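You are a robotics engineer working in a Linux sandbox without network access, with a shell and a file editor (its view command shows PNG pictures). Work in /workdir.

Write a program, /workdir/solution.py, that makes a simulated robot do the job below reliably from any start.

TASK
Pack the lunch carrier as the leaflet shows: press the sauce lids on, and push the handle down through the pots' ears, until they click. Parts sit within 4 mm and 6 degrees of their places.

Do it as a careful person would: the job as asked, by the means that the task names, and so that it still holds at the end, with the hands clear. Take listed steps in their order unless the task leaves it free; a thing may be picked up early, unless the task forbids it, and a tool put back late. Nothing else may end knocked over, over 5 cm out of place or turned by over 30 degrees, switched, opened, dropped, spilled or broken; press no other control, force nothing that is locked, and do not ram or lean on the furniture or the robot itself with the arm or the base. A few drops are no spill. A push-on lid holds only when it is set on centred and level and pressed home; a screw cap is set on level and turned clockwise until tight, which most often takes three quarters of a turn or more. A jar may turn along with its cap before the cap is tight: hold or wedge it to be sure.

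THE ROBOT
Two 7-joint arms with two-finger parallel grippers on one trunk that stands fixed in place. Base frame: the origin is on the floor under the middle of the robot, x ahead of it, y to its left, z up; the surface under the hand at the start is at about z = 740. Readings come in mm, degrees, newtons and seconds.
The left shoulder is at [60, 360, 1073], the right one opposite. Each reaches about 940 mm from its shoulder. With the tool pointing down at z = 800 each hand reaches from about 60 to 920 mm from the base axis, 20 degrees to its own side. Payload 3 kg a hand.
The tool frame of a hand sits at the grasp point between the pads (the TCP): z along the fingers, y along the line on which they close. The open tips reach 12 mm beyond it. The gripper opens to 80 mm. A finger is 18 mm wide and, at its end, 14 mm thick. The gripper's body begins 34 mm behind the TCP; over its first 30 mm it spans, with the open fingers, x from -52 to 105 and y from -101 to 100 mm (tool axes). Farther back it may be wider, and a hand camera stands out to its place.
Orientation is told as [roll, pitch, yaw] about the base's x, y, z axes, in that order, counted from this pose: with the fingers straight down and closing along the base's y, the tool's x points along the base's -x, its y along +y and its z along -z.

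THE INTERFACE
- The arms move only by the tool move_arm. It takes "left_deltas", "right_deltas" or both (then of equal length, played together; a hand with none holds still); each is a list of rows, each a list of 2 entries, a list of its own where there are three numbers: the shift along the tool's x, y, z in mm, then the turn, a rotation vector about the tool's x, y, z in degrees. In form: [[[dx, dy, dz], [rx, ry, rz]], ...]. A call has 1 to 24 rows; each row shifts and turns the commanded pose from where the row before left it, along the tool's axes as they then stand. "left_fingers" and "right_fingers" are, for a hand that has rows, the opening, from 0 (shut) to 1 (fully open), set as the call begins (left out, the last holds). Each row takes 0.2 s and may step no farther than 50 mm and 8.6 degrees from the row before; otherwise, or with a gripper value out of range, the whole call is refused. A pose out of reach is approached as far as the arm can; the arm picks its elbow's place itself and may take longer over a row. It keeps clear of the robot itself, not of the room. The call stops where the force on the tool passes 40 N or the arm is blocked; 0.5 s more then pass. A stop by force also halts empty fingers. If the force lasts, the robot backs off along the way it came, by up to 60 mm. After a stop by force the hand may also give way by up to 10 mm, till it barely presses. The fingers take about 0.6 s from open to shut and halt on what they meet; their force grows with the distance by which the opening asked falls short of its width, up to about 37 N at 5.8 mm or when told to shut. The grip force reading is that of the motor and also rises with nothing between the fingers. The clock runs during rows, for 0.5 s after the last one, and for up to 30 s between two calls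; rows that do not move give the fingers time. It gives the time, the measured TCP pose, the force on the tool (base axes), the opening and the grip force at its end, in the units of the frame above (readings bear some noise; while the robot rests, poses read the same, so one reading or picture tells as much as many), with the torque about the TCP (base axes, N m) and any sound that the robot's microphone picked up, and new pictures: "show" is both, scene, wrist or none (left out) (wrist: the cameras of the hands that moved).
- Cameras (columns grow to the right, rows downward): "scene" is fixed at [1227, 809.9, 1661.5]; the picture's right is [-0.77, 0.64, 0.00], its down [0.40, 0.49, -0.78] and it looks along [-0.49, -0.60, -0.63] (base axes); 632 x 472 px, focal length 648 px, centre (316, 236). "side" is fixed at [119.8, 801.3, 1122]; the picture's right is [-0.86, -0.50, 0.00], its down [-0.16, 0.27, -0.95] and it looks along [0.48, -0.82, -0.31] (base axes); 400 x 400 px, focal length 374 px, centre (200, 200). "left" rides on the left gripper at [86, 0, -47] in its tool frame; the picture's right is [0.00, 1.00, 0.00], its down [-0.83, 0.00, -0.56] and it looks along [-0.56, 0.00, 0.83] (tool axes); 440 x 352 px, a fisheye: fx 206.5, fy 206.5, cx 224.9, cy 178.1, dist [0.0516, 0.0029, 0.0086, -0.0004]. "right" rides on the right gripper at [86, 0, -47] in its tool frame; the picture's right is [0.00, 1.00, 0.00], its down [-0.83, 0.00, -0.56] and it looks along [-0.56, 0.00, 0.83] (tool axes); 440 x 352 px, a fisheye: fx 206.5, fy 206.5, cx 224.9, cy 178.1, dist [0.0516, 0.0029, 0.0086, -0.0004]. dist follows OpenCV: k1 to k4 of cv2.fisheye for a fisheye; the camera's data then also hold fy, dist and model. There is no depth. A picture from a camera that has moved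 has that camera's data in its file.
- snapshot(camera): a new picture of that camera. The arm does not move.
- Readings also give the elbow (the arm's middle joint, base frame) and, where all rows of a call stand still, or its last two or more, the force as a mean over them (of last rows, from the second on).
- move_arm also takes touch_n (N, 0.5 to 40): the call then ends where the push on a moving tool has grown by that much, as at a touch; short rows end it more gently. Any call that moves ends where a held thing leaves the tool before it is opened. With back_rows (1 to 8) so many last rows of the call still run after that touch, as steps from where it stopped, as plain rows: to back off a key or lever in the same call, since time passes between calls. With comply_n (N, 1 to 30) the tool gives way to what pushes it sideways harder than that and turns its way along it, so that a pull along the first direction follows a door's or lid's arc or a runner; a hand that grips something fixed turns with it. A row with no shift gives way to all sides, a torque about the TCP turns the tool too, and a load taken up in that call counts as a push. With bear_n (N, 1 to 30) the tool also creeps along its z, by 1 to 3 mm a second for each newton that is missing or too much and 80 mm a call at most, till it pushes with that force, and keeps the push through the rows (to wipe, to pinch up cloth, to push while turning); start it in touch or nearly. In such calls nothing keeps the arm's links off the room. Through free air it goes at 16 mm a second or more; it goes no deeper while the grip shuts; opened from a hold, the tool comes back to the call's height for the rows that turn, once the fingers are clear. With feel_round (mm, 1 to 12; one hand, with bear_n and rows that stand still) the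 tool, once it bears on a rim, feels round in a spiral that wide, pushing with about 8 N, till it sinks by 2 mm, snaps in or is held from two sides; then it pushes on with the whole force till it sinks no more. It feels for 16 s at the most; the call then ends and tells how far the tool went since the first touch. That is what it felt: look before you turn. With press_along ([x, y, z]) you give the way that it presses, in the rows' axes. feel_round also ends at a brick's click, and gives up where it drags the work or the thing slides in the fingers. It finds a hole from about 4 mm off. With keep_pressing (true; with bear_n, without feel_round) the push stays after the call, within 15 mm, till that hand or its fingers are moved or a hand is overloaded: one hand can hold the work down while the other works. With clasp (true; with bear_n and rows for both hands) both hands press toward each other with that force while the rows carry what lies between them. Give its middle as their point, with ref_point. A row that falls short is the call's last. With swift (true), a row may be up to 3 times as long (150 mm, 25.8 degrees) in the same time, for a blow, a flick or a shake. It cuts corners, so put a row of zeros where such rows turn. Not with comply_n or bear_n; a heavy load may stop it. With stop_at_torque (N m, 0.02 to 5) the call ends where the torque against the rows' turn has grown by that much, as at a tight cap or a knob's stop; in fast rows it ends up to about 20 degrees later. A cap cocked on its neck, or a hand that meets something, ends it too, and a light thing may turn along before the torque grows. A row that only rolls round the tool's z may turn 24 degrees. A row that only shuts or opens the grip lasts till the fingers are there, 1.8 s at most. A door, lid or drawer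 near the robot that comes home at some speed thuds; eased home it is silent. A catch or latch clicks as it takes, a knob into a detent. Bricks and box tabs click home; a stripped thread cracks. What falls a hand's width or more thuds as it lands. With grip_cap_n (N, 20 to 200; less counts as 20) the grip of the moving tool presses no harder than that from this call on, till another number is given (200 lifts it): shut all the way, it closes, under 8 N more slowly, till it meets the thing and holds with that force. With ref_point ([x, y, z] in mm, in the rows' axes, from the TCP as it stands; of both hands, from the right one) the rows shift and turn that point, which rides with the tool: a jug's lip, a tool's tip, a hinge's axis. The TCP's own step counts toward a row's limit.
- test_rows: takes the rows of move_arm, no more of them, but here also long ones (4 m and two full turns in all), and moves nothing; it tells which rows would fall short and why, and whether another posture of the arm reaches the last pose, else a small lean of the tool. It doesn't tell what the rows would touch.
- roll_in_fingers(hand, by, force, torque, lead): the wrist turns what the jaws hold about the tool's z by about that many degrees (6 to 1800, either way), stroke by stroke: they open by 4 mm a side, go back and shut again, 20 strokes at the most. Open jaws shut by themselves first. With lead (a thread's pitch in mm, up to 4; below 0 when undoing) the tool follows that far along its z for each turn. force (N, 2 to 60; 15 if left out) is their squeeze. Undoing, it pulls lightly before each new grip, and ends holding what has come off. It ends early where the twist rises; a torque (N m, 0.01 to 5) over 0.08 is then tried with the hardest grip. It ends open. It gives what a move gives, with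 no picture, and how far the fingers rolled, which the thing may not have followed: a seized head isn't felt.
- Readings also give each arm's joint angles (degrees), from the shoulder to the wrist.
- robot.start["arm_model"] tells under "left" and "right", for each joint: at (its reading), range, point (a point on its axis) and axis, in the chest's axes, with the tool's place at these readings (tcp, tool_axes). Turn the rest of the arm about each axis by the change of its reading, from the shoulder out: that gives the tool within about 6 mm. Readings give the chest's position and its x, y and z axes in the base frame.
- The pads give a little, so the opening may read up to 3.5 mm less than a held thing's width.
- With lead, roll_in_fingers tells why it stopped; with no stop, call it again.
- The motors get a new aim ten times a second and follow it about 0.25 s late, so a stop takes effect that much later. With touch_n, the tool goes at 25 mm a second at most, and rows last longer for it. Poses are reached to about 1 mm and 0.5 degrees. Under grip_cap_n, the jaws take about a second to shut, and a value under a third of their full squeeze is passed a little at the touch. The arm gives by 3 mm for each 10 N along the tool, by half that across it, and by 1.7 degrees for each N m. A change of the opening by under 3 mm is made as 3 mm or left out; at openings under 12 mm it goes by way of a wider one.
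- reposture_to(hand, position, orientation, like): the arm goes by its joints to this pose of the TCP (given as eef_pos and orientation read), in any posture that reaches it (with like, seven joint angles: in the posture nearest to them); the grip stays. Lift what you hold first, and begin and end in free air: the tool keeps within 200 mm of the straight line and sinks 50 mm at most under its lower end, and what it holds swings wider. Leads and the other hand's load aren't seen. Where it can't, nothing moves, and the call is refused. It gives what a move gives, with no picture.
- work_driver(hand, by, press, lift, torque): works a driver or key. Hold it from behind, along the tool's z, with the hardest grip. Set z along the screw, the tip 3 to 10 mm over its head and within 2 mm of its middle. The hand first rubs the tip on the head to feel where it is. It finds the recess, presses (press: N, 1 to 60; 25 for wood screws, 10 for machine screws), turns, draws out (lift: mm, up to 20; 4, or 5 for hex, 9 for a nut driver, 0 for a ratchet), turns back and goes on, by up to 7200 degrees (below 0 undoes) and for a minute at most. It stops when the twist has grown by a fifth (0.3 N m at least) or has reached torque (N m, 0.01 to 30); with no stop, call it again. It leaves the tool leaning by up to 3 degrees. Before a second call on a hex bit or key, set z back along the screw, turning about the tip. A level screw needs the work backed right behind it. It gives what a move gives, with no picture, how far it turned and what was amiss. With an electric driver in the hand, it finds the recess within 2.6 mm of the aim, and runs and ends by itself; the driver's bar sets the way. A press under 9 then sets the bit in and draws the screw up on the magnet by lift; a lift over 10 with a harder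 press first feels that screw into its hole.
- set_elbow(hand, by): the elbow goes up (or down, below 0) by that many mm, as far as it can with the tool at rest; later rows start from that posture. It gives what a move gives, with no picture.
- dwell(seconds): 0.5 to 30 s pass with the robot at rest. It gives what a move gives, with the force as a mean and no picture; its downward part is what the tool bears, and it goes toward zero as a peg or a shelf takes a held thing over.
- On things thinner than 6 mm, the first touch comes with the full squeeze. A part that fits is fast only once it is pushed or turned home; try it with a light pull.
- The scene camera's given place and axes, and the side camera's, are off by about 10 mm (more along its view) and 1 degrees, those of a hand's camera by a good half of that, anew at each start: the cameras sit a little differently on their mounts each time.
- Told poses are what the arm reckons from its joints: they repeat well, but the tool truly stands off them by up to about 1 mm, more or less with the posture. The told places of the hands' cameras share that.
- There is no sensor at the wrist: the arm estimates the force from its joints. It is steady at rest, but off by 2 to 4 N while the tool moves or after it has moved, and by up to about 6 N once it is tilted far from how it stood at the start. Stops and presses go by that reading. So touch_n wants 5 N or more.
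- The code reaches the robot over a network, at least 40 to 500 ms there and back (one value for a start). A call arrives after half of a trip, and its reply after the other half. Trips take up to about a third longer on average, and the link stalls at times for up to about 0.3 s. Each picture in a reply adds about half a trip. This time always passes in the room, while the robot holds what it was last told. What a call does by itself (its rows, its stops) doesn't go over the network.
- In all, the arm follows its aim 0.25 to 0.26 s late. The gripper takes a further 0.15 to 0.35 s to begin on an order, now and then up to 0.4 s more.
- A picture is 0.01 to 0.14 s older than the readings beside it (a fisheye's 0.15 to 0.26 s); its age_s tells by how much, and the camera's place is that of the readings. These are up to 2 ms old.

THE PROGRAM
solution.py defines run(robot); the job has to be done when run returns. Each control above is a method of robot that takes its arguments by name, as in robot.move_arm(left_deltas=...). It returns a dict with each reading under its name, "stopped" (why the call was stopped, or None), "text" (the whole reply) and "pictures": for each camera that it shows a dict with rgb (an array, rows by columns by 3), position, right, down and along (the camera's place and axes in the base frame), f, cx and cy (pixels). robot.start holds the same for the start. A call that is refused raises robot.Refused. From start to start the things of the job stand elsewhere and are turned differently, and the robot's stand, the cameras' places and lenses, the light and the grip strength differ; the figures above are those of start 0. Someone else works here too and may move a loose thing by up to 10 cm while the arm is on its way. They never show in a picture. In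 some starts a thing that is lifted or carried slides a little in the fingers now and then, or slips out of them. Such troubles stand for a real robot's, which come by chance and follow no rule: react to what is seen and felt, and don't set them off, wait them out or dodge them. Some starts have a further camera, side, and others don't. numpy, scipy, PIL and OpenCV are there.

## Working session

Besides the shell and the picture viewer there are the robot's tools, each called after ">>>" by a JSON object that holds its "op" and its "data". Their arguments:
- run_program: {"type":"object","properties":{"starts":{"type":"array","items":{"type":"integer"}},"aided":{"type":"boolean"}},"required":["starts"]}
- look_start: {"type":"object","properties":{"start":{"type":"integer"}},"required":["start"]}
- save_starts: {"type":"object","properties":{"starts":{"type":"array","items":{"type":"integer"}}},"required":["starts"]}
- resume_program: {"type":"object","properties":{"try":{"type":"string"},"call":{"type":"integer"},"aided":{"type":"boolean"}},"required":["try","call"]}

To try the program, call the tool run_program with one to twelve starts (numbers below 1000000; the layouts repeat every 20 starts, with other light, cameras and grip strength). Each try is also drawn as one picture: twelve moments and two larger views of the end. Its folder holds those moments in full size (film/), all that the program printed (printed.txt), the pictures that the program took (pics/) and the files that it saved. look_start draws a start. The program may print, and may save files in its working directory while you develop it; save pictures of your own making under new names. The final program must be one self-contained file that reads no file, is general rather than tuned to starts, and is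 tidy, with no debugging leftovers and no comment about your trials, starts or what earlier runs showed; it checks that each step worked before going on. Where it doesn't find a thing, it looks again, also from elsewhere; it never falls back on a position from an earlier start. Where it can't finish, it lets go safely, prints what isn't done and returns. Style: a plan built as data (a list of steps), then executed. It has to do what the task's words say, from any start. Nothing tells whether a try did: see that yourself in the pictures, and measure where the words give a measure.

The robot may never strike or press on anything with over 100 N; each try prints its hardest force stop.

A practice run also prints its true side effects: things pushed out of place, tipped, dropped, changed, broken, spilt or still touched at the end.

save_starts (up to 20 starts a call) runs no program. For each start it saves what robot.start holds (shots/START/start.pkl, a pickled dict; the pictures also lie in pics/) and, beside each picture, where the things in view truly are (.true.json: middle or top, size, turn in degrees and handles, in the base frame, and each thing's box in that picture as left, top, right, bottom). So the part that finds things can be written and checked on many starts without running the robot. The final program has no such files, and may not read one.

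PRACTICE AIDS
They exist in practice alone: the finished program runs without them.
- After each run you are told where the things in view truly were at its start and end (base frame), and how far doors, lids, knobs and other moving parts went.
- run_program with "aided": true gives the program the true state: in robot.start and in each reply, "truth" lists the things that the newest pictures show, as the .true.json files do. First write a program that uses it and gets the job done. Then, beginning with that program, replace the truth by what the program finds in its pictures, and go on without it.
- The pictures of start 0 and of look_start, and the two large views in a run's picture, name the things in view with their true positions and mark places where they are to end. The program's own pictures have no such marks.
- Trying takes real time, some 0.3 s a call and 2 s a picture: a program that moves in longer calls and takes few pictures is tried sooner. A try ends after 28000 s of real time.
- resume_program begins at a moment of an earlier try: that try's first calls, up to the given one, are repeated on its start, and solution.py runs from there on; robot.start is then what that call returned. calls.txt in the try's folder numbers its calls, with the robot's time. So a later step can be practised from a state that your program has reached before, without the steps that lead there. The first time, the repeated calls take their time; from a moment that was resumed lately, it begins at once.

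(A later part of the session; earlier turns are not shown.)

```bash
cd /workdir; cat dev/src/60_job.py
```

```text
# ---------------------------------------------------------------- the job

class Unfinished(Exception):
    """The job can't go on."""


@dataclass
class Step:
    """One picture of the leaflet: parts of one kind go to places that count from their holder."""

    words: str
    kind: Kind
    holder: Kind
    places: list
    finish: object          # what is done with a part once it is set on
    clicks: bool = False


@dataclass
class Route:
    """How one hand takes a thing and where it sets it down."""

    cost: float
    hand: Hand
    thing: Thing
    grip: Pose
    start: Pose
    end: Pose
    drop: float


# Each round of looks: the tool's x, its height, its pitch, and the y of each look for each hand.
ROUNDS = [(620, 1010, 15, {"right": (-140, -360, -580), "left": (-20, 180, 380)}),
          (540, 1000, 0, {"right": (-60, -240, -420, -600), "left": (60, 240, 420)}),
          (720, 1000, -5, {"right": (-140, -320, -500, -680), "left": (60, 240, 420)})]
# The sides from which a camera looks at the pots to find its seat: yaw, pitch, roll and distance.
SIDES = [(60, 0, 0, 250), (0, 25, 0, 230), (0, 0, -25, 250), (0, -15, 0, 270), (-70, 0, 0, 250), (-140, 0, 0, 250)]
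# The sideways steps by which the way down is sought for a part that stands on an edge.
ASIDES = [step * heading(way) for step in (2.2, 4) for way in (0, 180, 90, 270)]
# The cost from which a route leaves the fingers too little room, so that a way in two legs is sought.
HARD = 70
EYE, GAZE = vec(86, 0, -47), unit(vec(-0.56, 0, 0.83))


class Job:
    def __init__(self, robot):
        self.link = Link(robot)
        self.hands = [Hand(self.link, "right"), Hand(self.link, "left")]
        self.scene = None
        self.rolls_left = 10    # after so many turnings the potatoes are packed as they lie

    # ---- getting about

    def clear_of_all(self, hand, poses, gap=None):
        points = np.array([pose @ hand.points(gap) for pose in poses])
        return not self.scene or crowding(points, self.scene.blocks(hand.load)).max() < 0.3

    def travel(self, hand, end, gap=None):
        """Moves a hand to a pose, rising on the way no more than it must; the other hand parks first."""
        for other in self.hands:
            if other is not hand and end is not hand.parking and apart(other.pose.place, other.parking.place) > 30:
                self.travel(other, other.parking)
        start = hand.pose
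        for z in np.arange(min(start.place[2], end.place[2]), 1200, 15):
            up, over = (pose.at_height(max(z, pose.place[2])) for pose in (start, end))
            if self.clear_of_all(hand, hand.between(up, over, np.linspace(0, 1, 16)), gap):
                break
        hand.go(*[pose for pose, low in ((up, start), (over, end)) if pose.place[2] > low.place[2]], end, gap=gap)

    def look_from(self, hand, pose, gap=None):
        self.travel(hand, pose, gap)
        return hand.look()

    def look_down(self, place):
        """A view from straight over a place in the carrier, by the hand that gets there most easily."""
        eye = vec(*place[:2], self.scene.top.pose.place[2] + 200)
        poses = [Pose(eye - axes @ EYE, axes) for axes in (attitude(yaw, 18) for yaw in range(0, 360, 15))]
        return self.look_from(*min(itertools.product(self.hands, poses), key=lambda choice: Hand.effort(*choice)))

    # ---- finding things

    def look_round(self, hand, x, z, pitch, ys):
        return [self.look_from(hand, Pose((x, y, z), attitude(0, pitch)), 80) for y in ys[hand.name]]

    def study_camera(self, hand):
        """Finds the seat and colour balance of a hand's camera; gives the views that it took."""
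        for looks in ROUNDS:
            views = self.look_round(hand, *looks)
            hand.lens.balance(views)
            pots = rough_pots(views)
            if not pots:
                continue
            middle = np.mean([pose.place for pose in pots], 0) + 48 * UP
            for yaw, pitch, roll, distance in SIDES:
                axes = attitude(yaw * hand.side, pitch, roll * hand.side)
                hand.move(Pose(middle - axes @ (EYE + distance * GAZE), axes))
                views.append(hand.look())
            if calibrate(hand.lens, views):
                return views
        raise Unfinished(f"the {hand.name} hand's camera can't make out the pots")

    def begin(self):
        chart = Chart([view for hand in self.hands for view in self.study_camera(hand)])
        board = next(chart.spots(BOARD_PATCH), None)
        beyond = (spot for spot in chart.spots(LEAFLET_PATCH, TABLE) if board and spot.place[0] > board.place[0])
        leaflet = next(beyond, None)
        if not leaflet:
            raise Unfinished("the board or the leaflet is not to be seen")
        self.scene = Scene(board, leaflet)
        self.scene.notice(chart)
        if not self.scene.all(BLUE_POT):
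            self.survey(BLUE_POT)
        self.scene.all(BLUE_POT)[0].packed = self.scene.all(BLUE_POT)[0].done = True

    def survey(self, wanted, least_rounds=1):
        """Looks over the table and the carrier anew, from ever other places, till all parts of a kind are found."""
        scene, views = self.scene, []
        for rounds, looks in enumerate(ROUNDS, 1):
            scene.things = [t for t in scene.things if t.done or not t.packed]
            views += [view for hand in self.hands for view in self.look_round(hand, *looks)]
            if wanted in CONTENTS:
                scene.follow_carrier(views)
            seen, above = scene.notice(Chart(views)), []
            scene.things = [t for t in scene.things if t.packed or t in seen or t.kind is not wanted]
            missing = wanted.count - len(scene.all(wanted))
            if missing and wanted is not BLUE_POT:
                above = [self.look_down(scene.top.pose @ vec(x, 0, 0)) for x in (45, -45)]
                scene.things += itertools.islice(scene.strays(wanted, above), missing)
            found = wanted is BLUE_POT or scene.follow_carrier(views + above)
            if found and len(scene.all(wanted)) == wanted.count and rounds >= least_rounds:
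                return
        if all(thing.done for thing in scene.all(wanted)):
            raise Unfinished(f"a {wanted.name} is missing")
        if not found:
            raise Unfinished("the carrier is not to be seen")

    # ---- choosing how to move a thing

    def costs(self, thing, tools, gap):
        """For each hand: how hard it is to hold a thing with each of these tool poses."""
        points = gripper(gap)
        crowded = crowding(np.array([tool @ points for tool in tools]), self.scene.blocks(thing))
        return {hand: crowded + [cost < np.inf and hand.trouble(tool) for cost, tool in zip(crowded, tools)]
                for hand in self.hands}

    def options(self, thing, pose, gap, grip):
        """For each hand: the cost of the best turning of a part at a pose, and that turning."""
        poses = thing.kind.turnings(pose)
        costs = self.costs(thing, [pose @ grip for pose in poses], gap)
        return {hand: (costs[hand].min(), poses[costs[hand].argmin()]) for hand in self.hands}

    def route(self, things, goal, drop, higher=0.0):
        """The easiest way to bring one of the things to a goal with one grip; its cost is infinite if there is none."""
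        routes = []
        for grip in (grip.shifted(higher * UP) for grip in things[0].kind.grips):
            puts = self.options(things[0], goal.shifted(drop * UP), things[0].kind.width + 5, grip)
            for thing in things:
                for hand, (cost, start) in self.options(thing, thing.pose, thing.opening, grip).items():
                    cost += puts[hand][0] + apart(hand.pose.place, start.place) / 100
                    routes.append(Route(cost, hand, thing, grip, start, puts[hand][1].shifted(-drop * UP), drop))
        return min(routes, key=lambda route: route.cost)

    def relay(self, things, goal, limit):
        """A route to a free place from where one of the things gets to its goal, both for less than `limit`."""
        for thing in things:
            places = sorted(self.scene.free_places(thing), key=lambda pose: max(
                apart(pose.place, hand.shoulder) for hand in self.hands))
            for place in places[:60:4]:
                route = self.route([thing], place, 0)
                if route.cost < limit and self.route([Thing(thing.kind, place)], goal, thing.kind.drop).cost < limit:
                    return route
        return None

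    def rolling_route(self, potato):
        """A route to a roomy place that brings a potato's top as far up as one grip can."""
        start, routes = Pose(potato.pose.place), []
        axes = np.array([grip.axes for grip in ROLLING_GRIPS])
        tilts = np.degrees(np.arccos(np.clip(potato.top @ axes @ axes[:, 2].T, -1, 1)))
        picks = self.costs(potato, [start @ grip for grip in ROLLING_GRIPS], potato.opening)
        places = self.scene.free_places(potato)
        for place in places[::len(places) // 24 + 1]:
            puts = self.costs(potato, [place @ grip for grip in ROLLING_GRIPS], potato.kind.width + 5)
            for hand in self.hands:
                cramped = np.minimum(puts[hand], 40).mean()
                costs = tilts + picks[hand][:, None] + puts[hand] + cramped
                pick, put = (ROLLING_GRIPS[k] for k in np.unravel_index(costs.argmin(), costs.shape))
                routes.append(Route(costs.min(), hand, potato, pick, start, place @ put @ pick.inverse, 0))
        return min(routes, key=lambda route: route.cost)

    # ---- taking and setting down

    def close_in(self, route):
        """Looks twice on the way down to a thing; gives the tool's pose to grip it, or None if it lies otherwise."""
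        hand, thing, kind = route.hand, route.thing, route.thing.kind
        views = [self.look_from(hand, (route.start @ route.grip).shifted(130 * UP), thing.opening)]
        self.scene.notice(Chart(views, thing.pose.place, (140, 140)), clarity=0.65)
        start = kind.aligned(thing.pose, route.start)
        if apart(start.place, route.start.place) > 12:
            return None
        if measure(kind, start, views, kind.play)[1] < SURE:
            raise Mishap(f"the {kind.name} is not where it was seen")
        views.append(self.look_from(hand, hand.backed(40, start @ route.grip)))
        free, agreed = measure(kind, start, views, kind.play)
        spot = upright(start @ (kind.patch.height * UP), bearing(start.axis))
        resting, agreed_resting = self.scene.examine(kind, spot, views)
        if max(agreed, agreed_resting) < SURE:
            raise Mishap(f"the {kind.name} can't be made out from near")
        thing.pose = kind.aligned(free if agreed > agreed_resting + 0.15 else resting, start)
        if kind is POTATO and not thing.rolled:
            thing.top = potato_top(thing.pose, views)
            if thing.rolled:
                return None
        tool = thing.pose @ route.grip
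        return tool if crowding(np.array([tool @ gripper(hand.gap)]), self.scene.blocks(thing))[0] < np.inf else None

    def reach_in(self, route):
        """Goes to just over a thing that has been measured in the carrier; gives the tool's pose to grip it."""
        tool = route.start @ route.grip
        self.travel(route.hand, route.hand.backed(45, tool), route.thing.opening)
        return tool

    def seize(self, route, tool):
        hand, thing = route.hand, route.thing
        if hand.move(hand.backed(20, tool), step=10, touch_n=10) or hand.feel(tool) > 2.5:
            raise Mishap(f"the fingers met something on their way to the {thing.kind.name}")
        held = hand.pose.inverse @ thing.kind.aligned(thing.pose, route.start)
        hand.grasp(thing, held.shifted((0, route.grip.inverse.place[1] - held.place[1], 0)))

    def take(self, route):
        """Grips a thing and lifts it; False if the route has to be planned anew."""
        try:
            tool = self.reach_in(route) if route.thing.packed else self.close_in(route)
            if tool:
                self.seize(route, tool)
                route.hand.go(route.hand.aim.shifted(25 * UP), step=12)
        except Mishap:
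            route.hand.failed_grips.append(route.start @ route.grip)
            raise
        return bool(tool)

    def lookout(self, hand, tool, holder):
        """A pose near `tool`, pointing down, from which the camera sees the carrier past the load."""
        view = hand.view.at(Pose()).behind(hand.load.kind.blocks_at(hand.held))
        lean, yaw, _ = hand.lean_and_twist(tool)
        base = tool if length(lean) < 30 else Pose(tool.place, attitude(yaw))
        outlines = [thing.pose @ thing.kind.outline[0].corners.mean(1) for thing in (self.scene.top, holder)]
        ways = heading(np.arange(0, 360, 45))
        shifts = [z * UP + out * way for z in (60, 100, 150) for out in (0, 50, 100, 150) for way in ways]

        def cost(shift):
            there = view.at(base.shifted(shift))
            unseen = sum(max(0.2, 1 - there.sees(points).mean()) for points in outlines)
            clarity = min(there.clarity(outlines[0]).min(), 0.7)
            return 100 * unseen - 10 * clarity + length(shift) / 15 + hand.strain(there.hand_pose)

        poses = (base.shifted(shift) for shift in sorted(shifts, key=cost))
        return next((pose for pose in poses if self.clear_of_all(hand, [pose])), base.shifted(200 * UP))

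    def lower(self, hand, end, drop=0.0):
        """Brings the load down to a pose, or by `drop` over it; gives how far short it stays."""
        tool = (end @ hand.held.inverse).shifted(-hand.drift(0 if drop else 7))
        above = tool.shifted((20 + drop + 110 * (hand.load.kind is HANDLE and end.tilt < 45)) * UP)
        self.travel(hand, above.shifted(25 * UP))
        hand.go(above, step=15)
        return hand.feel(tool.shifted((drop or -2) * UP), step=4) - (0 if drop else 2)

    def work_down(self, hand, end, drop):
        """Lowers the load, feeling sideways for the way where it stands on an edge."""
        tool, least, offset = end.shifted(drop * UP) @ hand.held.inverse, np.inf, np.zeros(3)
        short = self.lower(hand, end, drop)
        while short > hand.load.kind.slack:
            if short < least - 10:
                least, offsets = short, [offset + end.axes @ aside for aside in ASIDES]
            if not offsets:
                raise Mishap(f"the {hand.load.kind.name} does not go down to its place")
            offset, lifted = offsets.pop(0), hand.aim.shifted(4 * UP)
            hand.go(lifted, tool.shifted(offset).at_height(lifted.place[2]), step=4)
            short = hand.feel(tool.shifted(offset), step=4)

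    def let_go(self, hand, end):
        """Opens the fingers and draws back; the load sinks straight down to the height of `end`."""
        thing, hand.load = hand.load, None
        thing.pose = Pose(hand.pose @ hand.held.place, end.axes).at_height(end.place[2])
        hand.fingers(thing.kind.width + (5 if thing.kind.width > 10 else 11))
        hand.go(hand.backed(45), step=15)

    def set_aside(self, hand, end):
        self.lower(hand, end, min(hand.load.kind.drop, 1.5))
        hand.load.packed = False
        self.let_go(hand, end)

    def put_back(self, hand):
        """Sets the load down on the nearest free place."""
        thing, grip = hand.load, hand.held.inverse
        places = sorted(self.scene.free_places(thing), key=lambda pose: apart(pose.place, thing.pose.place))
        ends = (self.options(thing, place, hand.gap + 11, grip)[hand] for place in places)
        self.set_aside(hand, next((end for cost, end in ends if cost < np.inf), thing.pose))

    def roll(self, thing):
        """Turns a rolled potato toward its underside and leaves it to be looked at anew; tells if there was a way."""
        route = thing.rolled and self.rolls_left and self.rolling_route(thing)
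        if not route or route.cost == np.inf:
            return False
        self.rolls_left -= 1
        try:
            if self.take(route):
                self.set_aside(route.hand, route.end)
                thing.pose = Pose((thing.pose @ CORE).place - CORE.place)
        finally:
            thing.top = UP
        return True

    def set_on(self, route, holder, place):
        """Sets the load on its place, as measured just before; two like measures of it are averaged."""
        hand, kind, end = route.hand, route.thing.kind, route.end
        for _ in range(3):
            before, views = self.scene.top.pose, []
            lookout = self.lookout(hand, end @ hand.held.inverse, holder)
            for pose in (lookout, lookout.shifted(70 * UP)):
                views.append(hand.check_hold(self.look_from(hand, pose)))
                self.scene.shift_carrier(before @ self.scene.top.pose.inverse)
                found = self.scene.follow_carrier(views, turning=len(views) > 1)
                if found and apart(self.scene.top.pose.place, before.place) < 3:
                    self.scene.shift_carrier(Pose((before.place - self.scene.top.pose.place) / 2))
                    break
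            if not found:
                raise Mishap("the carrier is not where it was seen")
            if holder.kind is CUP:
                pose, agreed = fit(CUP.outline, holder.pose, views, (1, 1, 0, 0, 0, 0))
                holder.pose = pose if agreed > SURE else holder.pose
            end = kind.aligned(holder.pose @ place, self.scene.top.pose @ before.inverse @ end)
            if apart(self.scene.top.pose.place, before.place) < 15:
                break
        self.work_down(hand, end, route.drop)
        self.let_go(hand, end)
        route.thing.packed = True

    # ---- checking and pressing

    def align_cameras(self, error):
        """Takes up a part of the gap between where a hand left a thing and where it is then seen."""
        change = -0.3 * np.clip(error, -1.5, 1.5) * (1, 1, 0)
        for hand in self.hands:
            hand.lens.shift += change
        self.scene.shift_carrier(Pose(change))

    def inspect(self, thing, holder, place):
        """Measures a packed thing from straight above; gives by how many mm and degrees it is off its place."""
        kind, view = thing.kind, self.look_down(thing.pose.place)
        if thing is not self.scene.top:
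            self.scene.follow_carrier([view])
        left_at = thing.pose
        thing.pose, agreed = fit(kind.outline + list(kind.crown), left_at, [view], (4, 4, 0, 0, 0, 0))
        if agreed < SURE:
            raise Mishap(f"the {kind.name} is not where it was set")
        if kind.wall:
            thing.pose = fit_yaw(kind.ridges, thing.pose, [view], 10)
        if kind is POTATO:
            thing.top = potato_top(thing.pose, [view])
        self.align_cameras(thing.pose.place - left_at.place)
        goal = holder.pose @ place
        error = goal.inverse @ kind.aligned(thing.pose, goal)
        return length(error.place), abs(error.yaw)

    def nudge(self, route):
        """Grips a thing that lies amiss in the carrier and moves it to its place; a short way it barely lifts it."""
        hand = route.hand
        if length(route.end.place - route.start.place) < 10:
            self.seize(route, self.reach_in(route))
            tool = route.thing.kind.aligned(route.end, route.start) @ hand.held.inverse
            hand.go(hand.aim.shifted(3 * UP), tool.shifted(3 * UP), step=4)
            hand.feel(tool)
        else:
            self.take(route)
            self.lower(hand, route.end, route.drop)
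        self.let_go(hand, route.end)

    def settle(self, thing, holder, place, tolerance=4.0):
        """Sees that a packed thing sits well within its tolerance, and nudges it if not."""
        kind = thing.kind
        for nudges_left in (2, 1, 0):
            off, turned = self.inspect(thing, holder, place)
            if self.roll(thing):
                return
            if not nudges_left or (off < kind.near and turned < 2.5):
                break
            shallow = max(kind.drop - 3.5, 0)
            routes = (self.route([thing], holder.pose @ place, kind.drop - higher, higher) for higher in (0, shallow))
            route = next((route for route in routes if route.cost < np.inf), None)
            if not route:
                break
            self.nudge(route)
        if off > tolerance or turned > 6:
            raise Mishap(f"the {kind.name} sits {off:.0f} mm and {turned:.0f} degrees off its place")

    def over(self, thing, grip, gap):
        """Brings the hand that gets there most easily to just over a grip on a packed thing."""
        options = self.options(thing, thing.pose, gap, grip)
        hand = min(self.hands, key=lambda hand: options[hand][0] + apart(hand.pose.place, thing.pose.place) / 20)
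        tool = options[hand][1] @ grip
        self.travel(hand, hand.backed(45, tool), gap)
        hand.go(hand.backed(8, tool), step=15)
        return hand, tool

    def press_lid(self, lid, cup, place):
        """Presses a lid with shut fingers; one that is perched on the rim is rubbed round till it drops on."""
        if not self.link.clicked:
            self.settle(lid, cup, place, tolerance=9)
        hand, _ = self.over(lid, Pose(20 * UP, attitude()), 0)
        hand.press()
        for circle in (2, 3.5):
            if not self.link.clicked:
                middle = Pose(cup.pose.place, hand.aim.axes).at_height(hand.aim.place[2])
                lap = [middle.shifted(circle * way) for way in heading(np.arange(0, 361, 30))]
                hand.move(*lap, middle, step=4, bear_n=8)
                hand.press()
        lid.pose = cup.pose @ place if self.link.clicked else lid.pose
        hand.go(hand.backed(50), step=15)

    def press_handle(self, handle, pot, place):
        """Takes the handle by its bar, which centres it, and presses; where it doesn't catch, again a little aside."""
        handle.pose = pot.pose @ place
        hand, tool = self.over(handle, Pose(3 * UP, attitude()), 40)
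        hand.feel(tool)
        hand.fingers(0, grip_cap_n=200)
        if hand.gap < 8:
            raise Mishap("the fingers missed the handle's bar")
        hand.press()
        for aside in ASIDES:
            if not self.link.clicked:
                hand.move(hand.aim.shifted(6 * UP), tool.shifted(pot.pose.axes @ aside + 6 * UP), step=4)
                hand.press()
        hand.fingers(40)
        hand.go(hand.backed(60), step=15)

    # ---- the steps

    def vacancies(self, step):
        filled = [thing.pose.place for thing in self.scene.all(step.kind) if thing.done]
        return [(holder, place) for holder in self.scene.all(step.holder) for place in step.places
                if all(apart(holder.pose @ place.place, there) > 15 for there in filled)]

    def bring(self, things, holder, place):
        """Brings one of the loose things to a place or, where that is hard, to where it is easier."""
        route = self.route(things, holder.pose @ place, things[0].kind.drop)
        if self.roll(route.thing):
            return
        relay = route.cost > HARD and self.relay(things, holder.pose @ place, 0.7 * route.cost)
        if relay:
            if self.take(relay):
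                self.set_aside(relay.hand, relay.end)
        elif route.cost == np.inf:
            raise Mishap(f"no hand can get at a {route.thing.kind.name}")
        elif self.take(route):
            if route.thing.pose.tilt > route.thing.kind.askew:
                self.put_back(route.hand)
            else:
                self.set_on(route, holder, place)

    def pack_one(self, step):
        """Gets one more part into its place; one that is in the carrier already comes first."""
        things, vacancies = [thing for thing in self.scene.all(step.kind) if not thing.done], self.vacancies(step)
        if not things:
            raise Mishap(f"no loose {step.kind.name} is known")
        if not any(thing.packed for thing in things):
            self.bring(things, *vacancies[0])
        for thing in [thing for thing in things if thing.packed][:1]:
            step.finish(self, thing, *min(vacancies, key=lambda v: apart(v[0].pose @ v[1].place, thing.pose.place)))
            if step.clicks and not self.link.clicked:
                raise Mishap(f"the {step.kind.name} did not click")
            thing.done, self.link.clicked = thing.packed, False

    def free_hands(self):
        """Sets down what a hand still holds and draws both hands back."""
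        for hand in self.hands:
            if hand.load and hand.holds(hand.load.kind):
                hand.go(hand.aim.shifted(30 * UP), step=12)
                self.put_back(hand)
            hand.load = None
            if hand.pose.place[2] < 970:
                hand.fingers(hand.gap + 6)
                hand.move(hand.backed(45), step=15)

    def carry_out(self, step):
        """Packs all parts of a step; the more mishaps in a row, the more thoroughly it looks round before going on."""
        mishaps, tries_left = [], 4 * step.kind.count + 8
        while self.vacancies(step):
            if not tries_left:
                raise Unfinished(mishaps[-1] if mishaps else "it does not stay in its place")
            tries_left -= 1
            try:
                if mishaps:
                    self.free_hands()
                    self.survey(step.kind, len(mishaps))
                self.pack_one(step)
                mishaps = []
            except Mishap as mishap:
                mishaps.append(mishap)
                print(f"{step.words}: {mishap}")

    def finish(self):
        try:
            self.free_hands()
            for hand in self.hands:
                self.travel(hand, hand.parking)
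        except Mishap as mishap:
            print(f"The hands could not be cleared: {mishap}")


QUARTERS = [Pose((x, y, 4.5)) for x in (27, -27) for y in (27, -27)]
HALVES = [Pose((x, 0, 4.5)) for x in (30, -30)]
PLAN = [
    Step("a potato into each quarter of the blue pot", POTATO, BLUE_POT, QUARTERS, Job.settle),
    Step("the yellow pot onto the blue one", YELLOW_POT, BLUE_POT, [Pose(STOREY * UP)], Job.settle),
    Step("a corn slice into each quarter of the yellow pot", CORN, YELLOW_POT, QUARTERS, Job.settle),
    Step("the green pot onto the yellow one", GREEN_POT, BLUE_POT, [Pose(2 * STOREY * UP)], Job.settle),
    Step("a sauce cup into each ring of the green pot", CUP, GREEN_POT, HALVES, Job.settle),
    Step("a lid pressed onto each sauce cup", SAUCE_LID, CUP, [Pose(25 * UP)], Job.press_lid, clicks=True),
    Step("the red lid onto the green pot", RED_LID, BLUE_POT, [Pose(3 * STOREY * UP)], Job.settle),
    Step("the handle pushed through the ears", HANDLE, BLUE_POT, [Pose(196.4 * UP)], Job.press_handle, clicks=True),
]


def run(robot):
    job, left = Job(robot), list(PLAN)
    try:
        job.begin()
        while left:
            job.carry_out(left[0])
            left.pop(0)
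    except (Mishap, Unfinished) as reason:
        print(f"Not done: {'; '.join(step.words for step in left)}. Reason: {reason}.")
    else:
        print("The lunch carrier is packed.")
    job.finish()
```

```bash
cd /workdir; cat dev/src/50_hand.py; cat dev/src/30_things.py
```

```text
# ---------------------------------------------------------------- arms

class Mishap(Exception):
    """Something did not go as planned."""


def gripper(gap):
    """Points on the outside of the fingers and the hand's body, in the tool's frame."""
    points = []
    for z in (12, 3, -5, -10, -15, -21, -30):
        wide, thick = np.interp(-z, (5, 21), (9, 10.5)), np.interp(-z, (5, 21), (14, 26.5))
        steps = np.linspace(0, 1, 5 if z == 12 else 3)
        points += [((2 * x - 1) * wide, side * (gap / 2 + y * thick), z)
                   for x, y, side in itertools.product(steps, steps, (1, -1))]
    for z, count in ((-32, 11), (-65, 5), (-120, 5)):
        points += itertools.product(np.linspace(-52, 35, count // 2 + 1), np.linspace(-100, 100, count), [z])
        points += itertools.product((58, 82, 105), (-25, 0, 25), [z])
    return vec(*points)


def crowding(points, blocks):
    """For each set of points: 0 in free air, more near the blocks, infinite where they touch."""
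    low, high = points.min((0, 1)), points.max((0, 1))
    cost = np.zeros(len(points))
    for block in blocks:
        if block.distance((low + high) / 2) < length(high - low) / 2 + 15:
            room = block.distance(points).min(-1)
            cost += np.where(room > 0.2, 30 * np.exp(-np.abs(room) / 3), np.inf)
    return cost


class Link:
    """The robot, with its latest reply and whether a click has been heard."""

    def __init__(self, robot):
        self.robot, self.reply, self.clicked = robot, robot.start, False

    def move_arm(self, **arguments):
        try:
            self.reply = self.robot.move_arm(**arguments)
        except self.robot.Refused as refusal:
            raise Mishap(f"a move was refused: {refusal}") from refusal
        self.clicked |= any(sound in str(self.reply.get("heard")) for sound in ("snap", "click"))
        return self.reply["stopped"]


class Hand:
    """One arm with its gripper and camera, moved by absolute poses."""

    STILL = [[0.0, 0.0, 0.0], [0.0, 0.0, 0.0]]

    def __init__(self, link, name):
        self.link, self.name = link, name
        self.side = 1 if name == "left" else -1
        self.shoulder = vec(*link.reply["chest position"]) + (60, 360 * self.side, 0)
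        self.parking = Pose((480, 520 * self.side, 1040), attitude())
        self.lens = Lens()
        self.aim = self.pose                 # the commanded pose, from which the next rows count
        self.load, self.held = None, None    # the thing in the fingers and its pose in the tool's frame
        self.view = None                     # the latest one
        self.failed_grips = []

    def reading(self, key):
        return self.link.reply[f"{self.name}_{key}"]

    @property
    def pose(self):
        return Pose(self.reading("eef_pos"), attitude(*self.reading("orientation")[::-1]))

    @property
    def gap(self):
        return self.reading("finger_gap")

    def holds(self, kind):
        return abs(self.gap - kind.width) < min(0.6 * kind.width, 6) and self.reading("grasp_force") > 8

    def points(self, gap=None):
        """Points on the gripper and its load, in the tool's frame."""
        load = [block.points for block in self.load.kind.blocks_at(self.held)] if self.load else []
        return np.concatenate([gripper(max(self.gap, gap or 0)), *load])

    def lean_and_twist(self, pose):
        """The tool's lean from straight down, its yaw, and how far that is from the wrist's middle."""
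        lean = swing(-UP, pose.axis)
        middle = bearing(pose.place - self.shoulder) - 45 * self.side
        twist = wrap(bearing(-(lean.T @ pose.axes)[:, 0]) - middle)
        return turn_of(lean), middle + twist, twist

    def strain(self, pose):
        """How awkward a pose is for the arm; infinite if it is out of reach."""
        flange = pose.place - 207 * pose.axis - self.shoulder
        stretch = length(flange - 88 * unit(flange - (flange @ pose.axis) * pose.axis))
        lean, _, twist = self.lean_and_twist(pose)
        if not (290 < stretch < 705 and abs(twist) < 150 and length(lean) < 62):
            return np.inf
        return 8 * (stretch / 700) ** 8 + (360 / stretch) ** 16 + 6 * (twist / 150) ** 4 + length(lean) / 8

    def trouble(self, grip):
        """How awkward a tool pose and the way to it are; more so if a like one has failed."""
        offs = [grip.inverse @ failed for failed in self.failed_grips]
        failures = sum(length(off.place) < 10 and length(turn_of(off.axes)) < 10 for off in offs)
        return max(self.strain(grip), self.strain(self.backed(35, grip))) + 15 * failures

    def effort(self, pose):
        """How hard it is to get to a pose from where the hand is."""
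        spin = self.lean_and_twist(pose)[1] - self.lean_and_twist(self.pose)[1]
        return self.strain(pose) + apart(pose.place, self.pose.place) / 10 + abs(spin) / 10

    def between(self, start, end, shares):
        """Poses on the way from one pose to another, turning the way that the wrist can."""
        (lean0, yaw0, _), (lean1, yaw1, _) = self.lean_and_twist(start), self.lean_and_twist(end)
        return [Pose(start.place + s * (end.place - start.place),
                     turn(lean0 + s * (lean1 - lean0)) @ attitude(yaw0 + s * (yaw1 - yaw0))) for s in shares]

    def rows(self, start, end, step):
        """Rows of at most `step` mm from one pose to another, easing in and out."""
        (lean0, yaw0, _), (lean1, yaw1, _) = self.lean_and_twist(start), self.lean_and_twist(end)
        spin = length(lean1 - lean0) + abs(yaw1 - yaw0)
        count = int(max(length(end.place - start.place) / step, spin / min(8.2, step / 2))) + 1
        shares = np.cumsum([0.3, 0.7] + [1] * (count - 1) + [0.7, 0.3] if count > 2 else [1] * count)
        poses = [start] + self.between(start, end, shares / shares[-1])
        changes = [before.inverse @ after for before, after in zip(poses, poses[1:])]
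        return [[change.place.tolist(), turn_of(change.axes).tolist()] for change in changes]

    def move(self, *path, step=40.0, gap=None, rest=0, **options):
        """Goes through the poses of `path`; gives why it was stopped, or None."""
        path, stopped = [self.aim, *path], None
        rows = [row for start, end in zip(path, path[1:]) for row in self.rows(start, end, step)] + [self.STILL] * rest
        if gap is not None:
            options[f"{self.name}_fingers"] = float(np.clip(gap / 80, 0, 1))
        while rows and not stopped:
            stopped = self.link.move_arm(**{f"{self.name}_deltas": rows[:24]}, **options)
            rows = rows[24:]
        off = path[-1].inverse @ self.pose
        strayed = stopped or length(off.place) > 2.5 or length(turn_of(off.axes)) > 1.5
        self.aim = path[-1].nudged(np.append(off.place, turn_of(off.axes)) * (1 if strayed else 0.15))
        return stopped

    def go(self, *path, **options):
        """A move through free air, which has to arrive."""
        stopped = self.move(*path, **options)
        if stopped or length(self.pose.place - path[-1].place) > 15:
            raise Mishap(f"the {self.name} hand did not arrive: {stopped or 'out of reach'}")

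    def feel(self, pose, force=7, step=5.0):
        """Goes slowly toward a pose till it touches something; gives how far short it ends."""
        way = unit(pose.place - self.aim.place)
        self.move(pose, step=step, touch_n=force)
        return (pose.place - self.pose.place) @ way

    def fingers(self, gap, **options):
        self.move(gap=gap, rest=5, **options)

    def drift(self, force):
        """How far the tool gives way from its shoulder when it bears down with this force."""
        return 0.075 * force * unit((self.aim.place - self.shoulder) * (1, 1, 0))

    def press(self):
        """Bears down lightly, firmly and lightly again, holding the tool against its drift."""
        self.move(rest=5, bear_n=6)
        self.move(self.aim.shifted(-self.drift(24)), rest=6, bear_n=24)
        self.move(self.aim.shifted(self.drift(18)), rest=3, bear_n=6)

    def backed(self, distance, pose=None):
        return (pose or self.aim) @ Pose((0, 0, -distance))

    def look(self):
        self.move(rest=1, show="wrist")
        self.view = View(self.link.reply["pictures"][self.name], self.pose, self.gap, self.lens)
        return self.view

    def grasp(self, thing, held):
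        """Shuts the fingers on a thing that has this pose in the tool's frame."""
        self.fingers(0, grip_cap_n=thing.kind.squeeze)
        if not self.holds(thing.kind):
            raise Mishap(f"the fingers missed the {thing.kind.name}")
        self.load, self.held = thing, held

    def check_hold(self, view):
        """Finds how far the load has slid down in the fingers; gives what the view shows past it."""
        kind = self.load.kind
        if not self.holds(kind):
            raise Mishap(f"the {kind.name} has slipped")
        slides = []
        for z in (0, -6):
            pose, agreed = fit(kind.outline, self.held @ Pose(z * UP), [view.at(Pose())], (0.7, 0.7, 6, 0, 0, 0))
            slides.append((agreed + z / 60, (self.held.inverse @ pose).place[2]))
        agreed, slide = max(slides)
        if agreed > SURE - 0.1 and slide < -2:
            self.held = self.held @ Pose(slide * UP)
        return view.behind(kind.blocks_at(self.pose @ self.held))


# ---------------------------------------------------------------- the carrier's parts

TABLE, BOARD = 740.0, 748.0
SURE = 0.45     # the agreement from which a fitted outline is believed


@dataclass
class Block:
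    """A solid under a flat top: a box with rounded corners or, with `wall`, only its wall."""

    top: Pose
    half: tuple = (0.0, 0.0)
    radius: float = 0.0
    wall: float = 0.0
    depth: float = np.inf

    @property
    def points(self):
        ways = heading(np.arange(7.5, 360, 15) if self.radius else np.arange(45, 360, 90))
        rim = np.sign(ways) * (*self.half, 0) + self.radius * ways
        depths = np.linspace(0, self.depth, 2 + int(self.depth // 40))
        return self.top @ np.concatenate([rim - depth * UP for depth in depths])

    def beside(self, points):
        out = np.abs((self.top.inverse @ points)[..., :2]) - self.half
        return length(np.maximum(out, 0)) + np.minimum(out.max(-1), 0) - self.radius

    def distance(self, points):
        beside, above = self.beside(points), (points - self.top.place) @ self.top.axis
        if self.wall:
            beside = np.abs(beside) - self.wall / 2
        return np.maximum(beside, np.maximum(above, -self.depth - above))


def disc(radius, height, x=0.0, wall=0.0):
    return Block(Pose((x, 0, height)), radius=radius, wall=wall, depth=height)


def box(x, half_x, half_y, height, depth=None):
    return Block(Pose((x, 0, height)), (half_x, half_y), depth=depth or height)


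def pinches(height, leans, offset):
    """Leaning tool poses across a round thing, off its middle, that keep clear of a pot's wall."""
    return [Pose((offset * way, 0, height), attitude(0, lean * way)) for lean in leans for way in (1, -1)]


@dataclass
class Patch:
    """An area of one colour by which something is spotted from above."""

    test: object
    height: float = 0.0
    radius: float = 0.0
    half: tuple = (0.0, 0.0)
    yaws: tuple = (0,)


@dataclass(eq=False)
class Kind:
    """How one kind of part looks and is held. Lengths are in its own frame, z up from its underside."""

    name: str
    count: int
    radius: float           # of a circle round all of it
    foot: float             # radius of the face it stands on
    patch: Patch
    outline: list
    blocks: list
    grips: list             # tool poses that hold it
    width: float            # what the fingers read when they hold it
    margin: float = 11.0    # how much wider they open to take it
    squeeze: float = 20.0
    drop: float = 0.0       # how far over its place it is let go, where the fingers can't go deeper
    play: tuple = (4, 4, 4, 6, 6, 0)    # how far its pose may be off from where it is expected
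    near: float = 2.5       # how near to its place it is brought
    slack: float = 3.0      # how far it may stay short of its place as it is lowered
    sure: float = SURE      # the agreement from which it is believed where it wasn't expected
    askew: float = np.inf   # the tilt from which it is laid flat and gripped anew before it is set on
    perches: tuple = (4.5, 14, 23, 32)  # how high over the carrier's top part it lies if it has fallen there
    crown: tuple = ()       # further outlines, which show only away from the board
    round: bool = True      # if not, only a half turn leaves it looking the same
    ridges: np.ndarray = None
    wall: object = None     # colour test of its outer wall

    def turnings(self, pose):
        return [pose.turned(degrees) for degrees in range(0, 360, 15 if self.round else 180)]

    def aligned(self, pose, other):
        """`pose`, turned as near to `other` as leaves the part looking the same."""
        yaw = (pose.inverse @ other).yaw
        return pose.turned(yaw if self.round else yaw - wrap(yaw, 180))

    def blocks_at(self, pose):
        return [replace(block, top=pose @ block.top) for block in self.blocks]


WOOD = tint((-0.27, -0.35), 0.13, 0.22)
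GREY = tint((0.0, 0.0), 0.12, 0.14)
TABLE_TOP = tint((0.19, 0.15), 0.1, 0.12)
BOARD_PATCH = Patch(lambda rgb: WOOD(rgb) - TABLE_TOP(rgb), half=(160, 430), yaws=range(-6, 7))
LEAFLET_PATCH = Patch(lambda rgb: GREY(rgb) - TABLE_TOP(rgb), half=(25, 220), yaws=range(-24, 25, 2))

POTATO = Kind(
    "potato", 4, radius=19.5, foot=0, patch=Patch(tint((-0.42, 0.16), 0.22, 0.25), 20, 17),
    outline=[ring(oval(0, 16.2, 19.2, 17.5), 1, like((-0.42, 0.16)), 36)],
    blocks=[disc(19.5, 33)], grips=pinches(24.5, (7, 14, 25), 5), width=37.3, drop=10,
    play=(4, 4, 4, 0, 0, 0), sure=0.6)

# A potato is flat underneath. Its tan marks show how it lies: longitude, latitude, size and strength of each.
MARKS = vec((261, 79, 6, 0.21), (346, 69, 9, 0.19), (112, 48, 6, 0.23), (233, 42, 7, 0.25), (246, 30, 9, 0.29),
            (66, 13, 8, 0.40), (198, -9, 9, 0.31), (284, -9, 11, 0.42), (84, -17, 10, 0.42), (238, -18, 7, 0.27),
            (8, -23, 8, 0.39), (101, -32, 7, 0.25), (322, -35, 13, 0.36), (74, -40, 8, 0.36), (353, -41, 8, 0.39),
            (293, -46, 12, 0.28), (145, -54, 7, 0.31), (274, -72, 8, 0.39))
CORE = Pose(16.4 * UP)
ROLLING_GRIPS = [CORE @ Pose(axes=attitude(yaw, lean)) @ Pose(-8 * UP)
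                 for yaw in range(0, 360, 15) for lean in (-25, -12, 0, 14, 28, 40)]

CORN = Kind(
    "corn slice", 4, radius=19, foot=18, patch=Patch(tint((-0.11, -0.31), 0.1, 0.2), 20, 17),
    outline=[ring([(18.55, 3), (18.55, 24)], 1, None, 36)], crown=[ring([(18.55, 24.5)], 1, yellowness, 36)],
    blocks=[disc(19, 26)], grips=pinches(27, (7, 14, 25), 5), width=35.6, drop=7.5, sure=0.55)

CUP = Kind(
    "sauce cup", 2, radius=23, foot=19, patch=Patch(tint((-1.1, -0.2), 0.42, 0.4), 20, 19),
    outline=[ring([(19.9, 1), (23.1, 28.6)], 1, None, 36),
             ring([(21, 23.7), (21.4, 28.4)], -1, redness(0.2, 0.7, -1), 36)],
    blocks=[disc(23, 28)], grips=pinches(30, (5, 10, 20), 4.5), width=44.8)

SAUCE_LID = Kind(
    "sauce lid", 2, radius=25.5, foot=25, patch=Patch(tint((-0.68, -0.75), 0.24, 0.72), 8, 24),
    outline=[ring([(25.5, 0.7), (25.5, 9.2)], 1, redness(0.2, 0.52), 36)],
    blocks=[disc(25.5, 9)], grips=[Pose(12.8 * UP, attitude())], width=49.4, drop=2.5, near=3, sure=0.55, askew=3)

EARS = np.concatenate(
    [ridge((x * 77.5, -9, 46), (x * 77.5, 9, 46), 10) for x in (1, -1)]
    + [ridge((x * 69, y, 46), (x * 76, y, 46), 5) for x in (1, -1) for y in (11.2, -11.2)])
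DIVIDERS = np.concatenate([ridge(10 * way + 22 * UP, 56 * way + 22 * UP, 10) for way in heading(vec(0, 90, 180, 270))])
RINGS = np.array([(24.2 * way + vec(x, 0, 12.5), way) for x in (30, -30) for way in heading(np.arange(0, 360, 18))])
STOREY = 45.0

RED_LID = Kind(
    "red lid", 1, radius=66, foot=62, patch=Patch(tint((-1.05, -0.05), 0.4, 0.25), 8, 60),
    outline=[ring([(61, 10.2)], 1, redness(0.2, 0.8)),
             ring([(11.4, 11.3), (11.7, 31)], 1, redness(0.2, 0.8, -1), 24)],
    blocks=[disc(66, 11), disc(12.5, 31)], grips=[Pose(26 * UP, attitude())], width=23.8, squeeze=200, near=1.8,
    perches=(STOREY, STOREY + 5))


def pot(name, wall, ridges, fittings):
    """A pot, ears along its x. It is held by the middle of one of its wall's 16 flats, which squares it."""
    return Kind(
        name, 1, radius=80, foot=58, patch=Patch(GREY, 44, 62),
        outline=[ring(oval(64.6, 47.6, 1.6, 2.45), side, darkness) for side in (1, -1)],
        blocks=[disc(64.3, 50, wall=3.6), disc(64, 4.5), box(72, 7, 12.5, 46), box(-72, 7, 12.5, 46), *fittings],
        grips=[Pose(64 * heading(at) + 42 * UP, attitude(at + way))
               for at in np.arange(33.75, 150, 22.5) for way in (90, -90)],
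        width=2.2, margin=20, squeeze=200, play=(4, 4, 3, 3, 3, 0), near=1.6, round=False,
        perches=(STOREY, STOREY + 5), ridges=np.concatenate([EARS, ridges]), wall=wall)


QUARTERED = [box(0, 63, 1.5, 22), box(0, 1.5, 63, 22)]
BLUE_POT = pot("blue pot", tint((0.25, 0.5), 0.35, 0.35), DIVIDERS, QUARTERED)
YELLOW_POT = pot("yellow pot", tint((-0.3, -1.3), 0.25, 0.6), DIVIDERS, QUARTERED)
GREEN_POT = pot("green pot", tint((0.5, -0.5), 0.5, 0.45), RINGS, [disc(24.2, 12.5, x, 2.5) for x in (30, -30)])

# The handle's frame sits in the middle of its bar, x along the bar, the legs reaching down its z.
LYING = np.array([[0.0, 0.0, 1.0], [1.0, 0.0, 0.0], [0.0, 1.0, 0.0]])
LEG = [(x, y, 0) for x in (-1.5, 1.5) for y in (-7.8, 7.8)]
HANDLE = Kind(
    "handle", 1, radius=80, foot=0, patch=Patch(black, 8, half=(7, 39), yaws=range(0, 180, 10)),
    outline=[*bar((72.5, 0, -8), (72.5, 0, -155), LEG, greyness), *bar((-72.5, 0, -8), (-72.5, 0, -155), LEG, greyness),
             *bar((-36, 0, 0), (36, 0, 0), [(0, y, z) for y in (-6.6, 6.6) for z in (-7.6, 7.6)], darkness, 14)],
    blocks=[box(0, 74, 8, 2, 4), box(0, 40, 8, 8, 16), box(72.5, 1.5, 8, 2, 175), box(-72.5, 1.5, 8, 2, 175)],
    grips=[Pose((x, 8.5, -22), LYING.T @ attitude(0, 35)) for x in (72.5, -72.5)],
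    width=2.4, margin=19, squeeze=200, play=(3, 4, 4, 4, 1.5, 1.5), slack=12, perches=(64,), round=False)

POTS = (BLUE_POT, YELLOW_POT, GREEN_POT)
TIERS = (*POTS, RED_LID)
CONTENTS = (POTATO, CORN, CUP, SAUCE_LID)
KINDS = (*TIERS, HANDLE, *CONTENTS)


@dataclass(eq=False)
class Thing:
    kind: Kind
    pose: Pose
    packed: bool = False    # it is in or on the carrier
    done: bool = False      # and was found to be in its place
    top = UP                # the way a potato's top points; its pose is always taken as level

    @property
    def blocks(self):
        return self.kind.blocks_at(self.pose)

    @property
    def rolled(self):
        return angle_between(self.top, UP) > 15

    @property
    def opening(self):
        """In a pot there is less room for the fingers."""
        return self.kind.width + self.kind.margin - 5 * self.packed
```

```bash
cd /workdir; ls runs/030_start1002; head -5 runs/030_start1002/calls.txt | cut -c1-400; wc -l runs/030_start1002/calls.txt; grep -n -i -E "click|snap|heard|sound" runs/030_start1002/calls.txt | cut -c1-300 | head -20
```

```text
calls.txt
film
film.png
pics
printed.txt
solution.py
1 2.8 s move_arm
2 4.6 s move_arm
3 5.4 s move_arm
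4 7.9 s move_arm
5 8.7 s move_arm
537 runs/030_start1002/calls.txt
```

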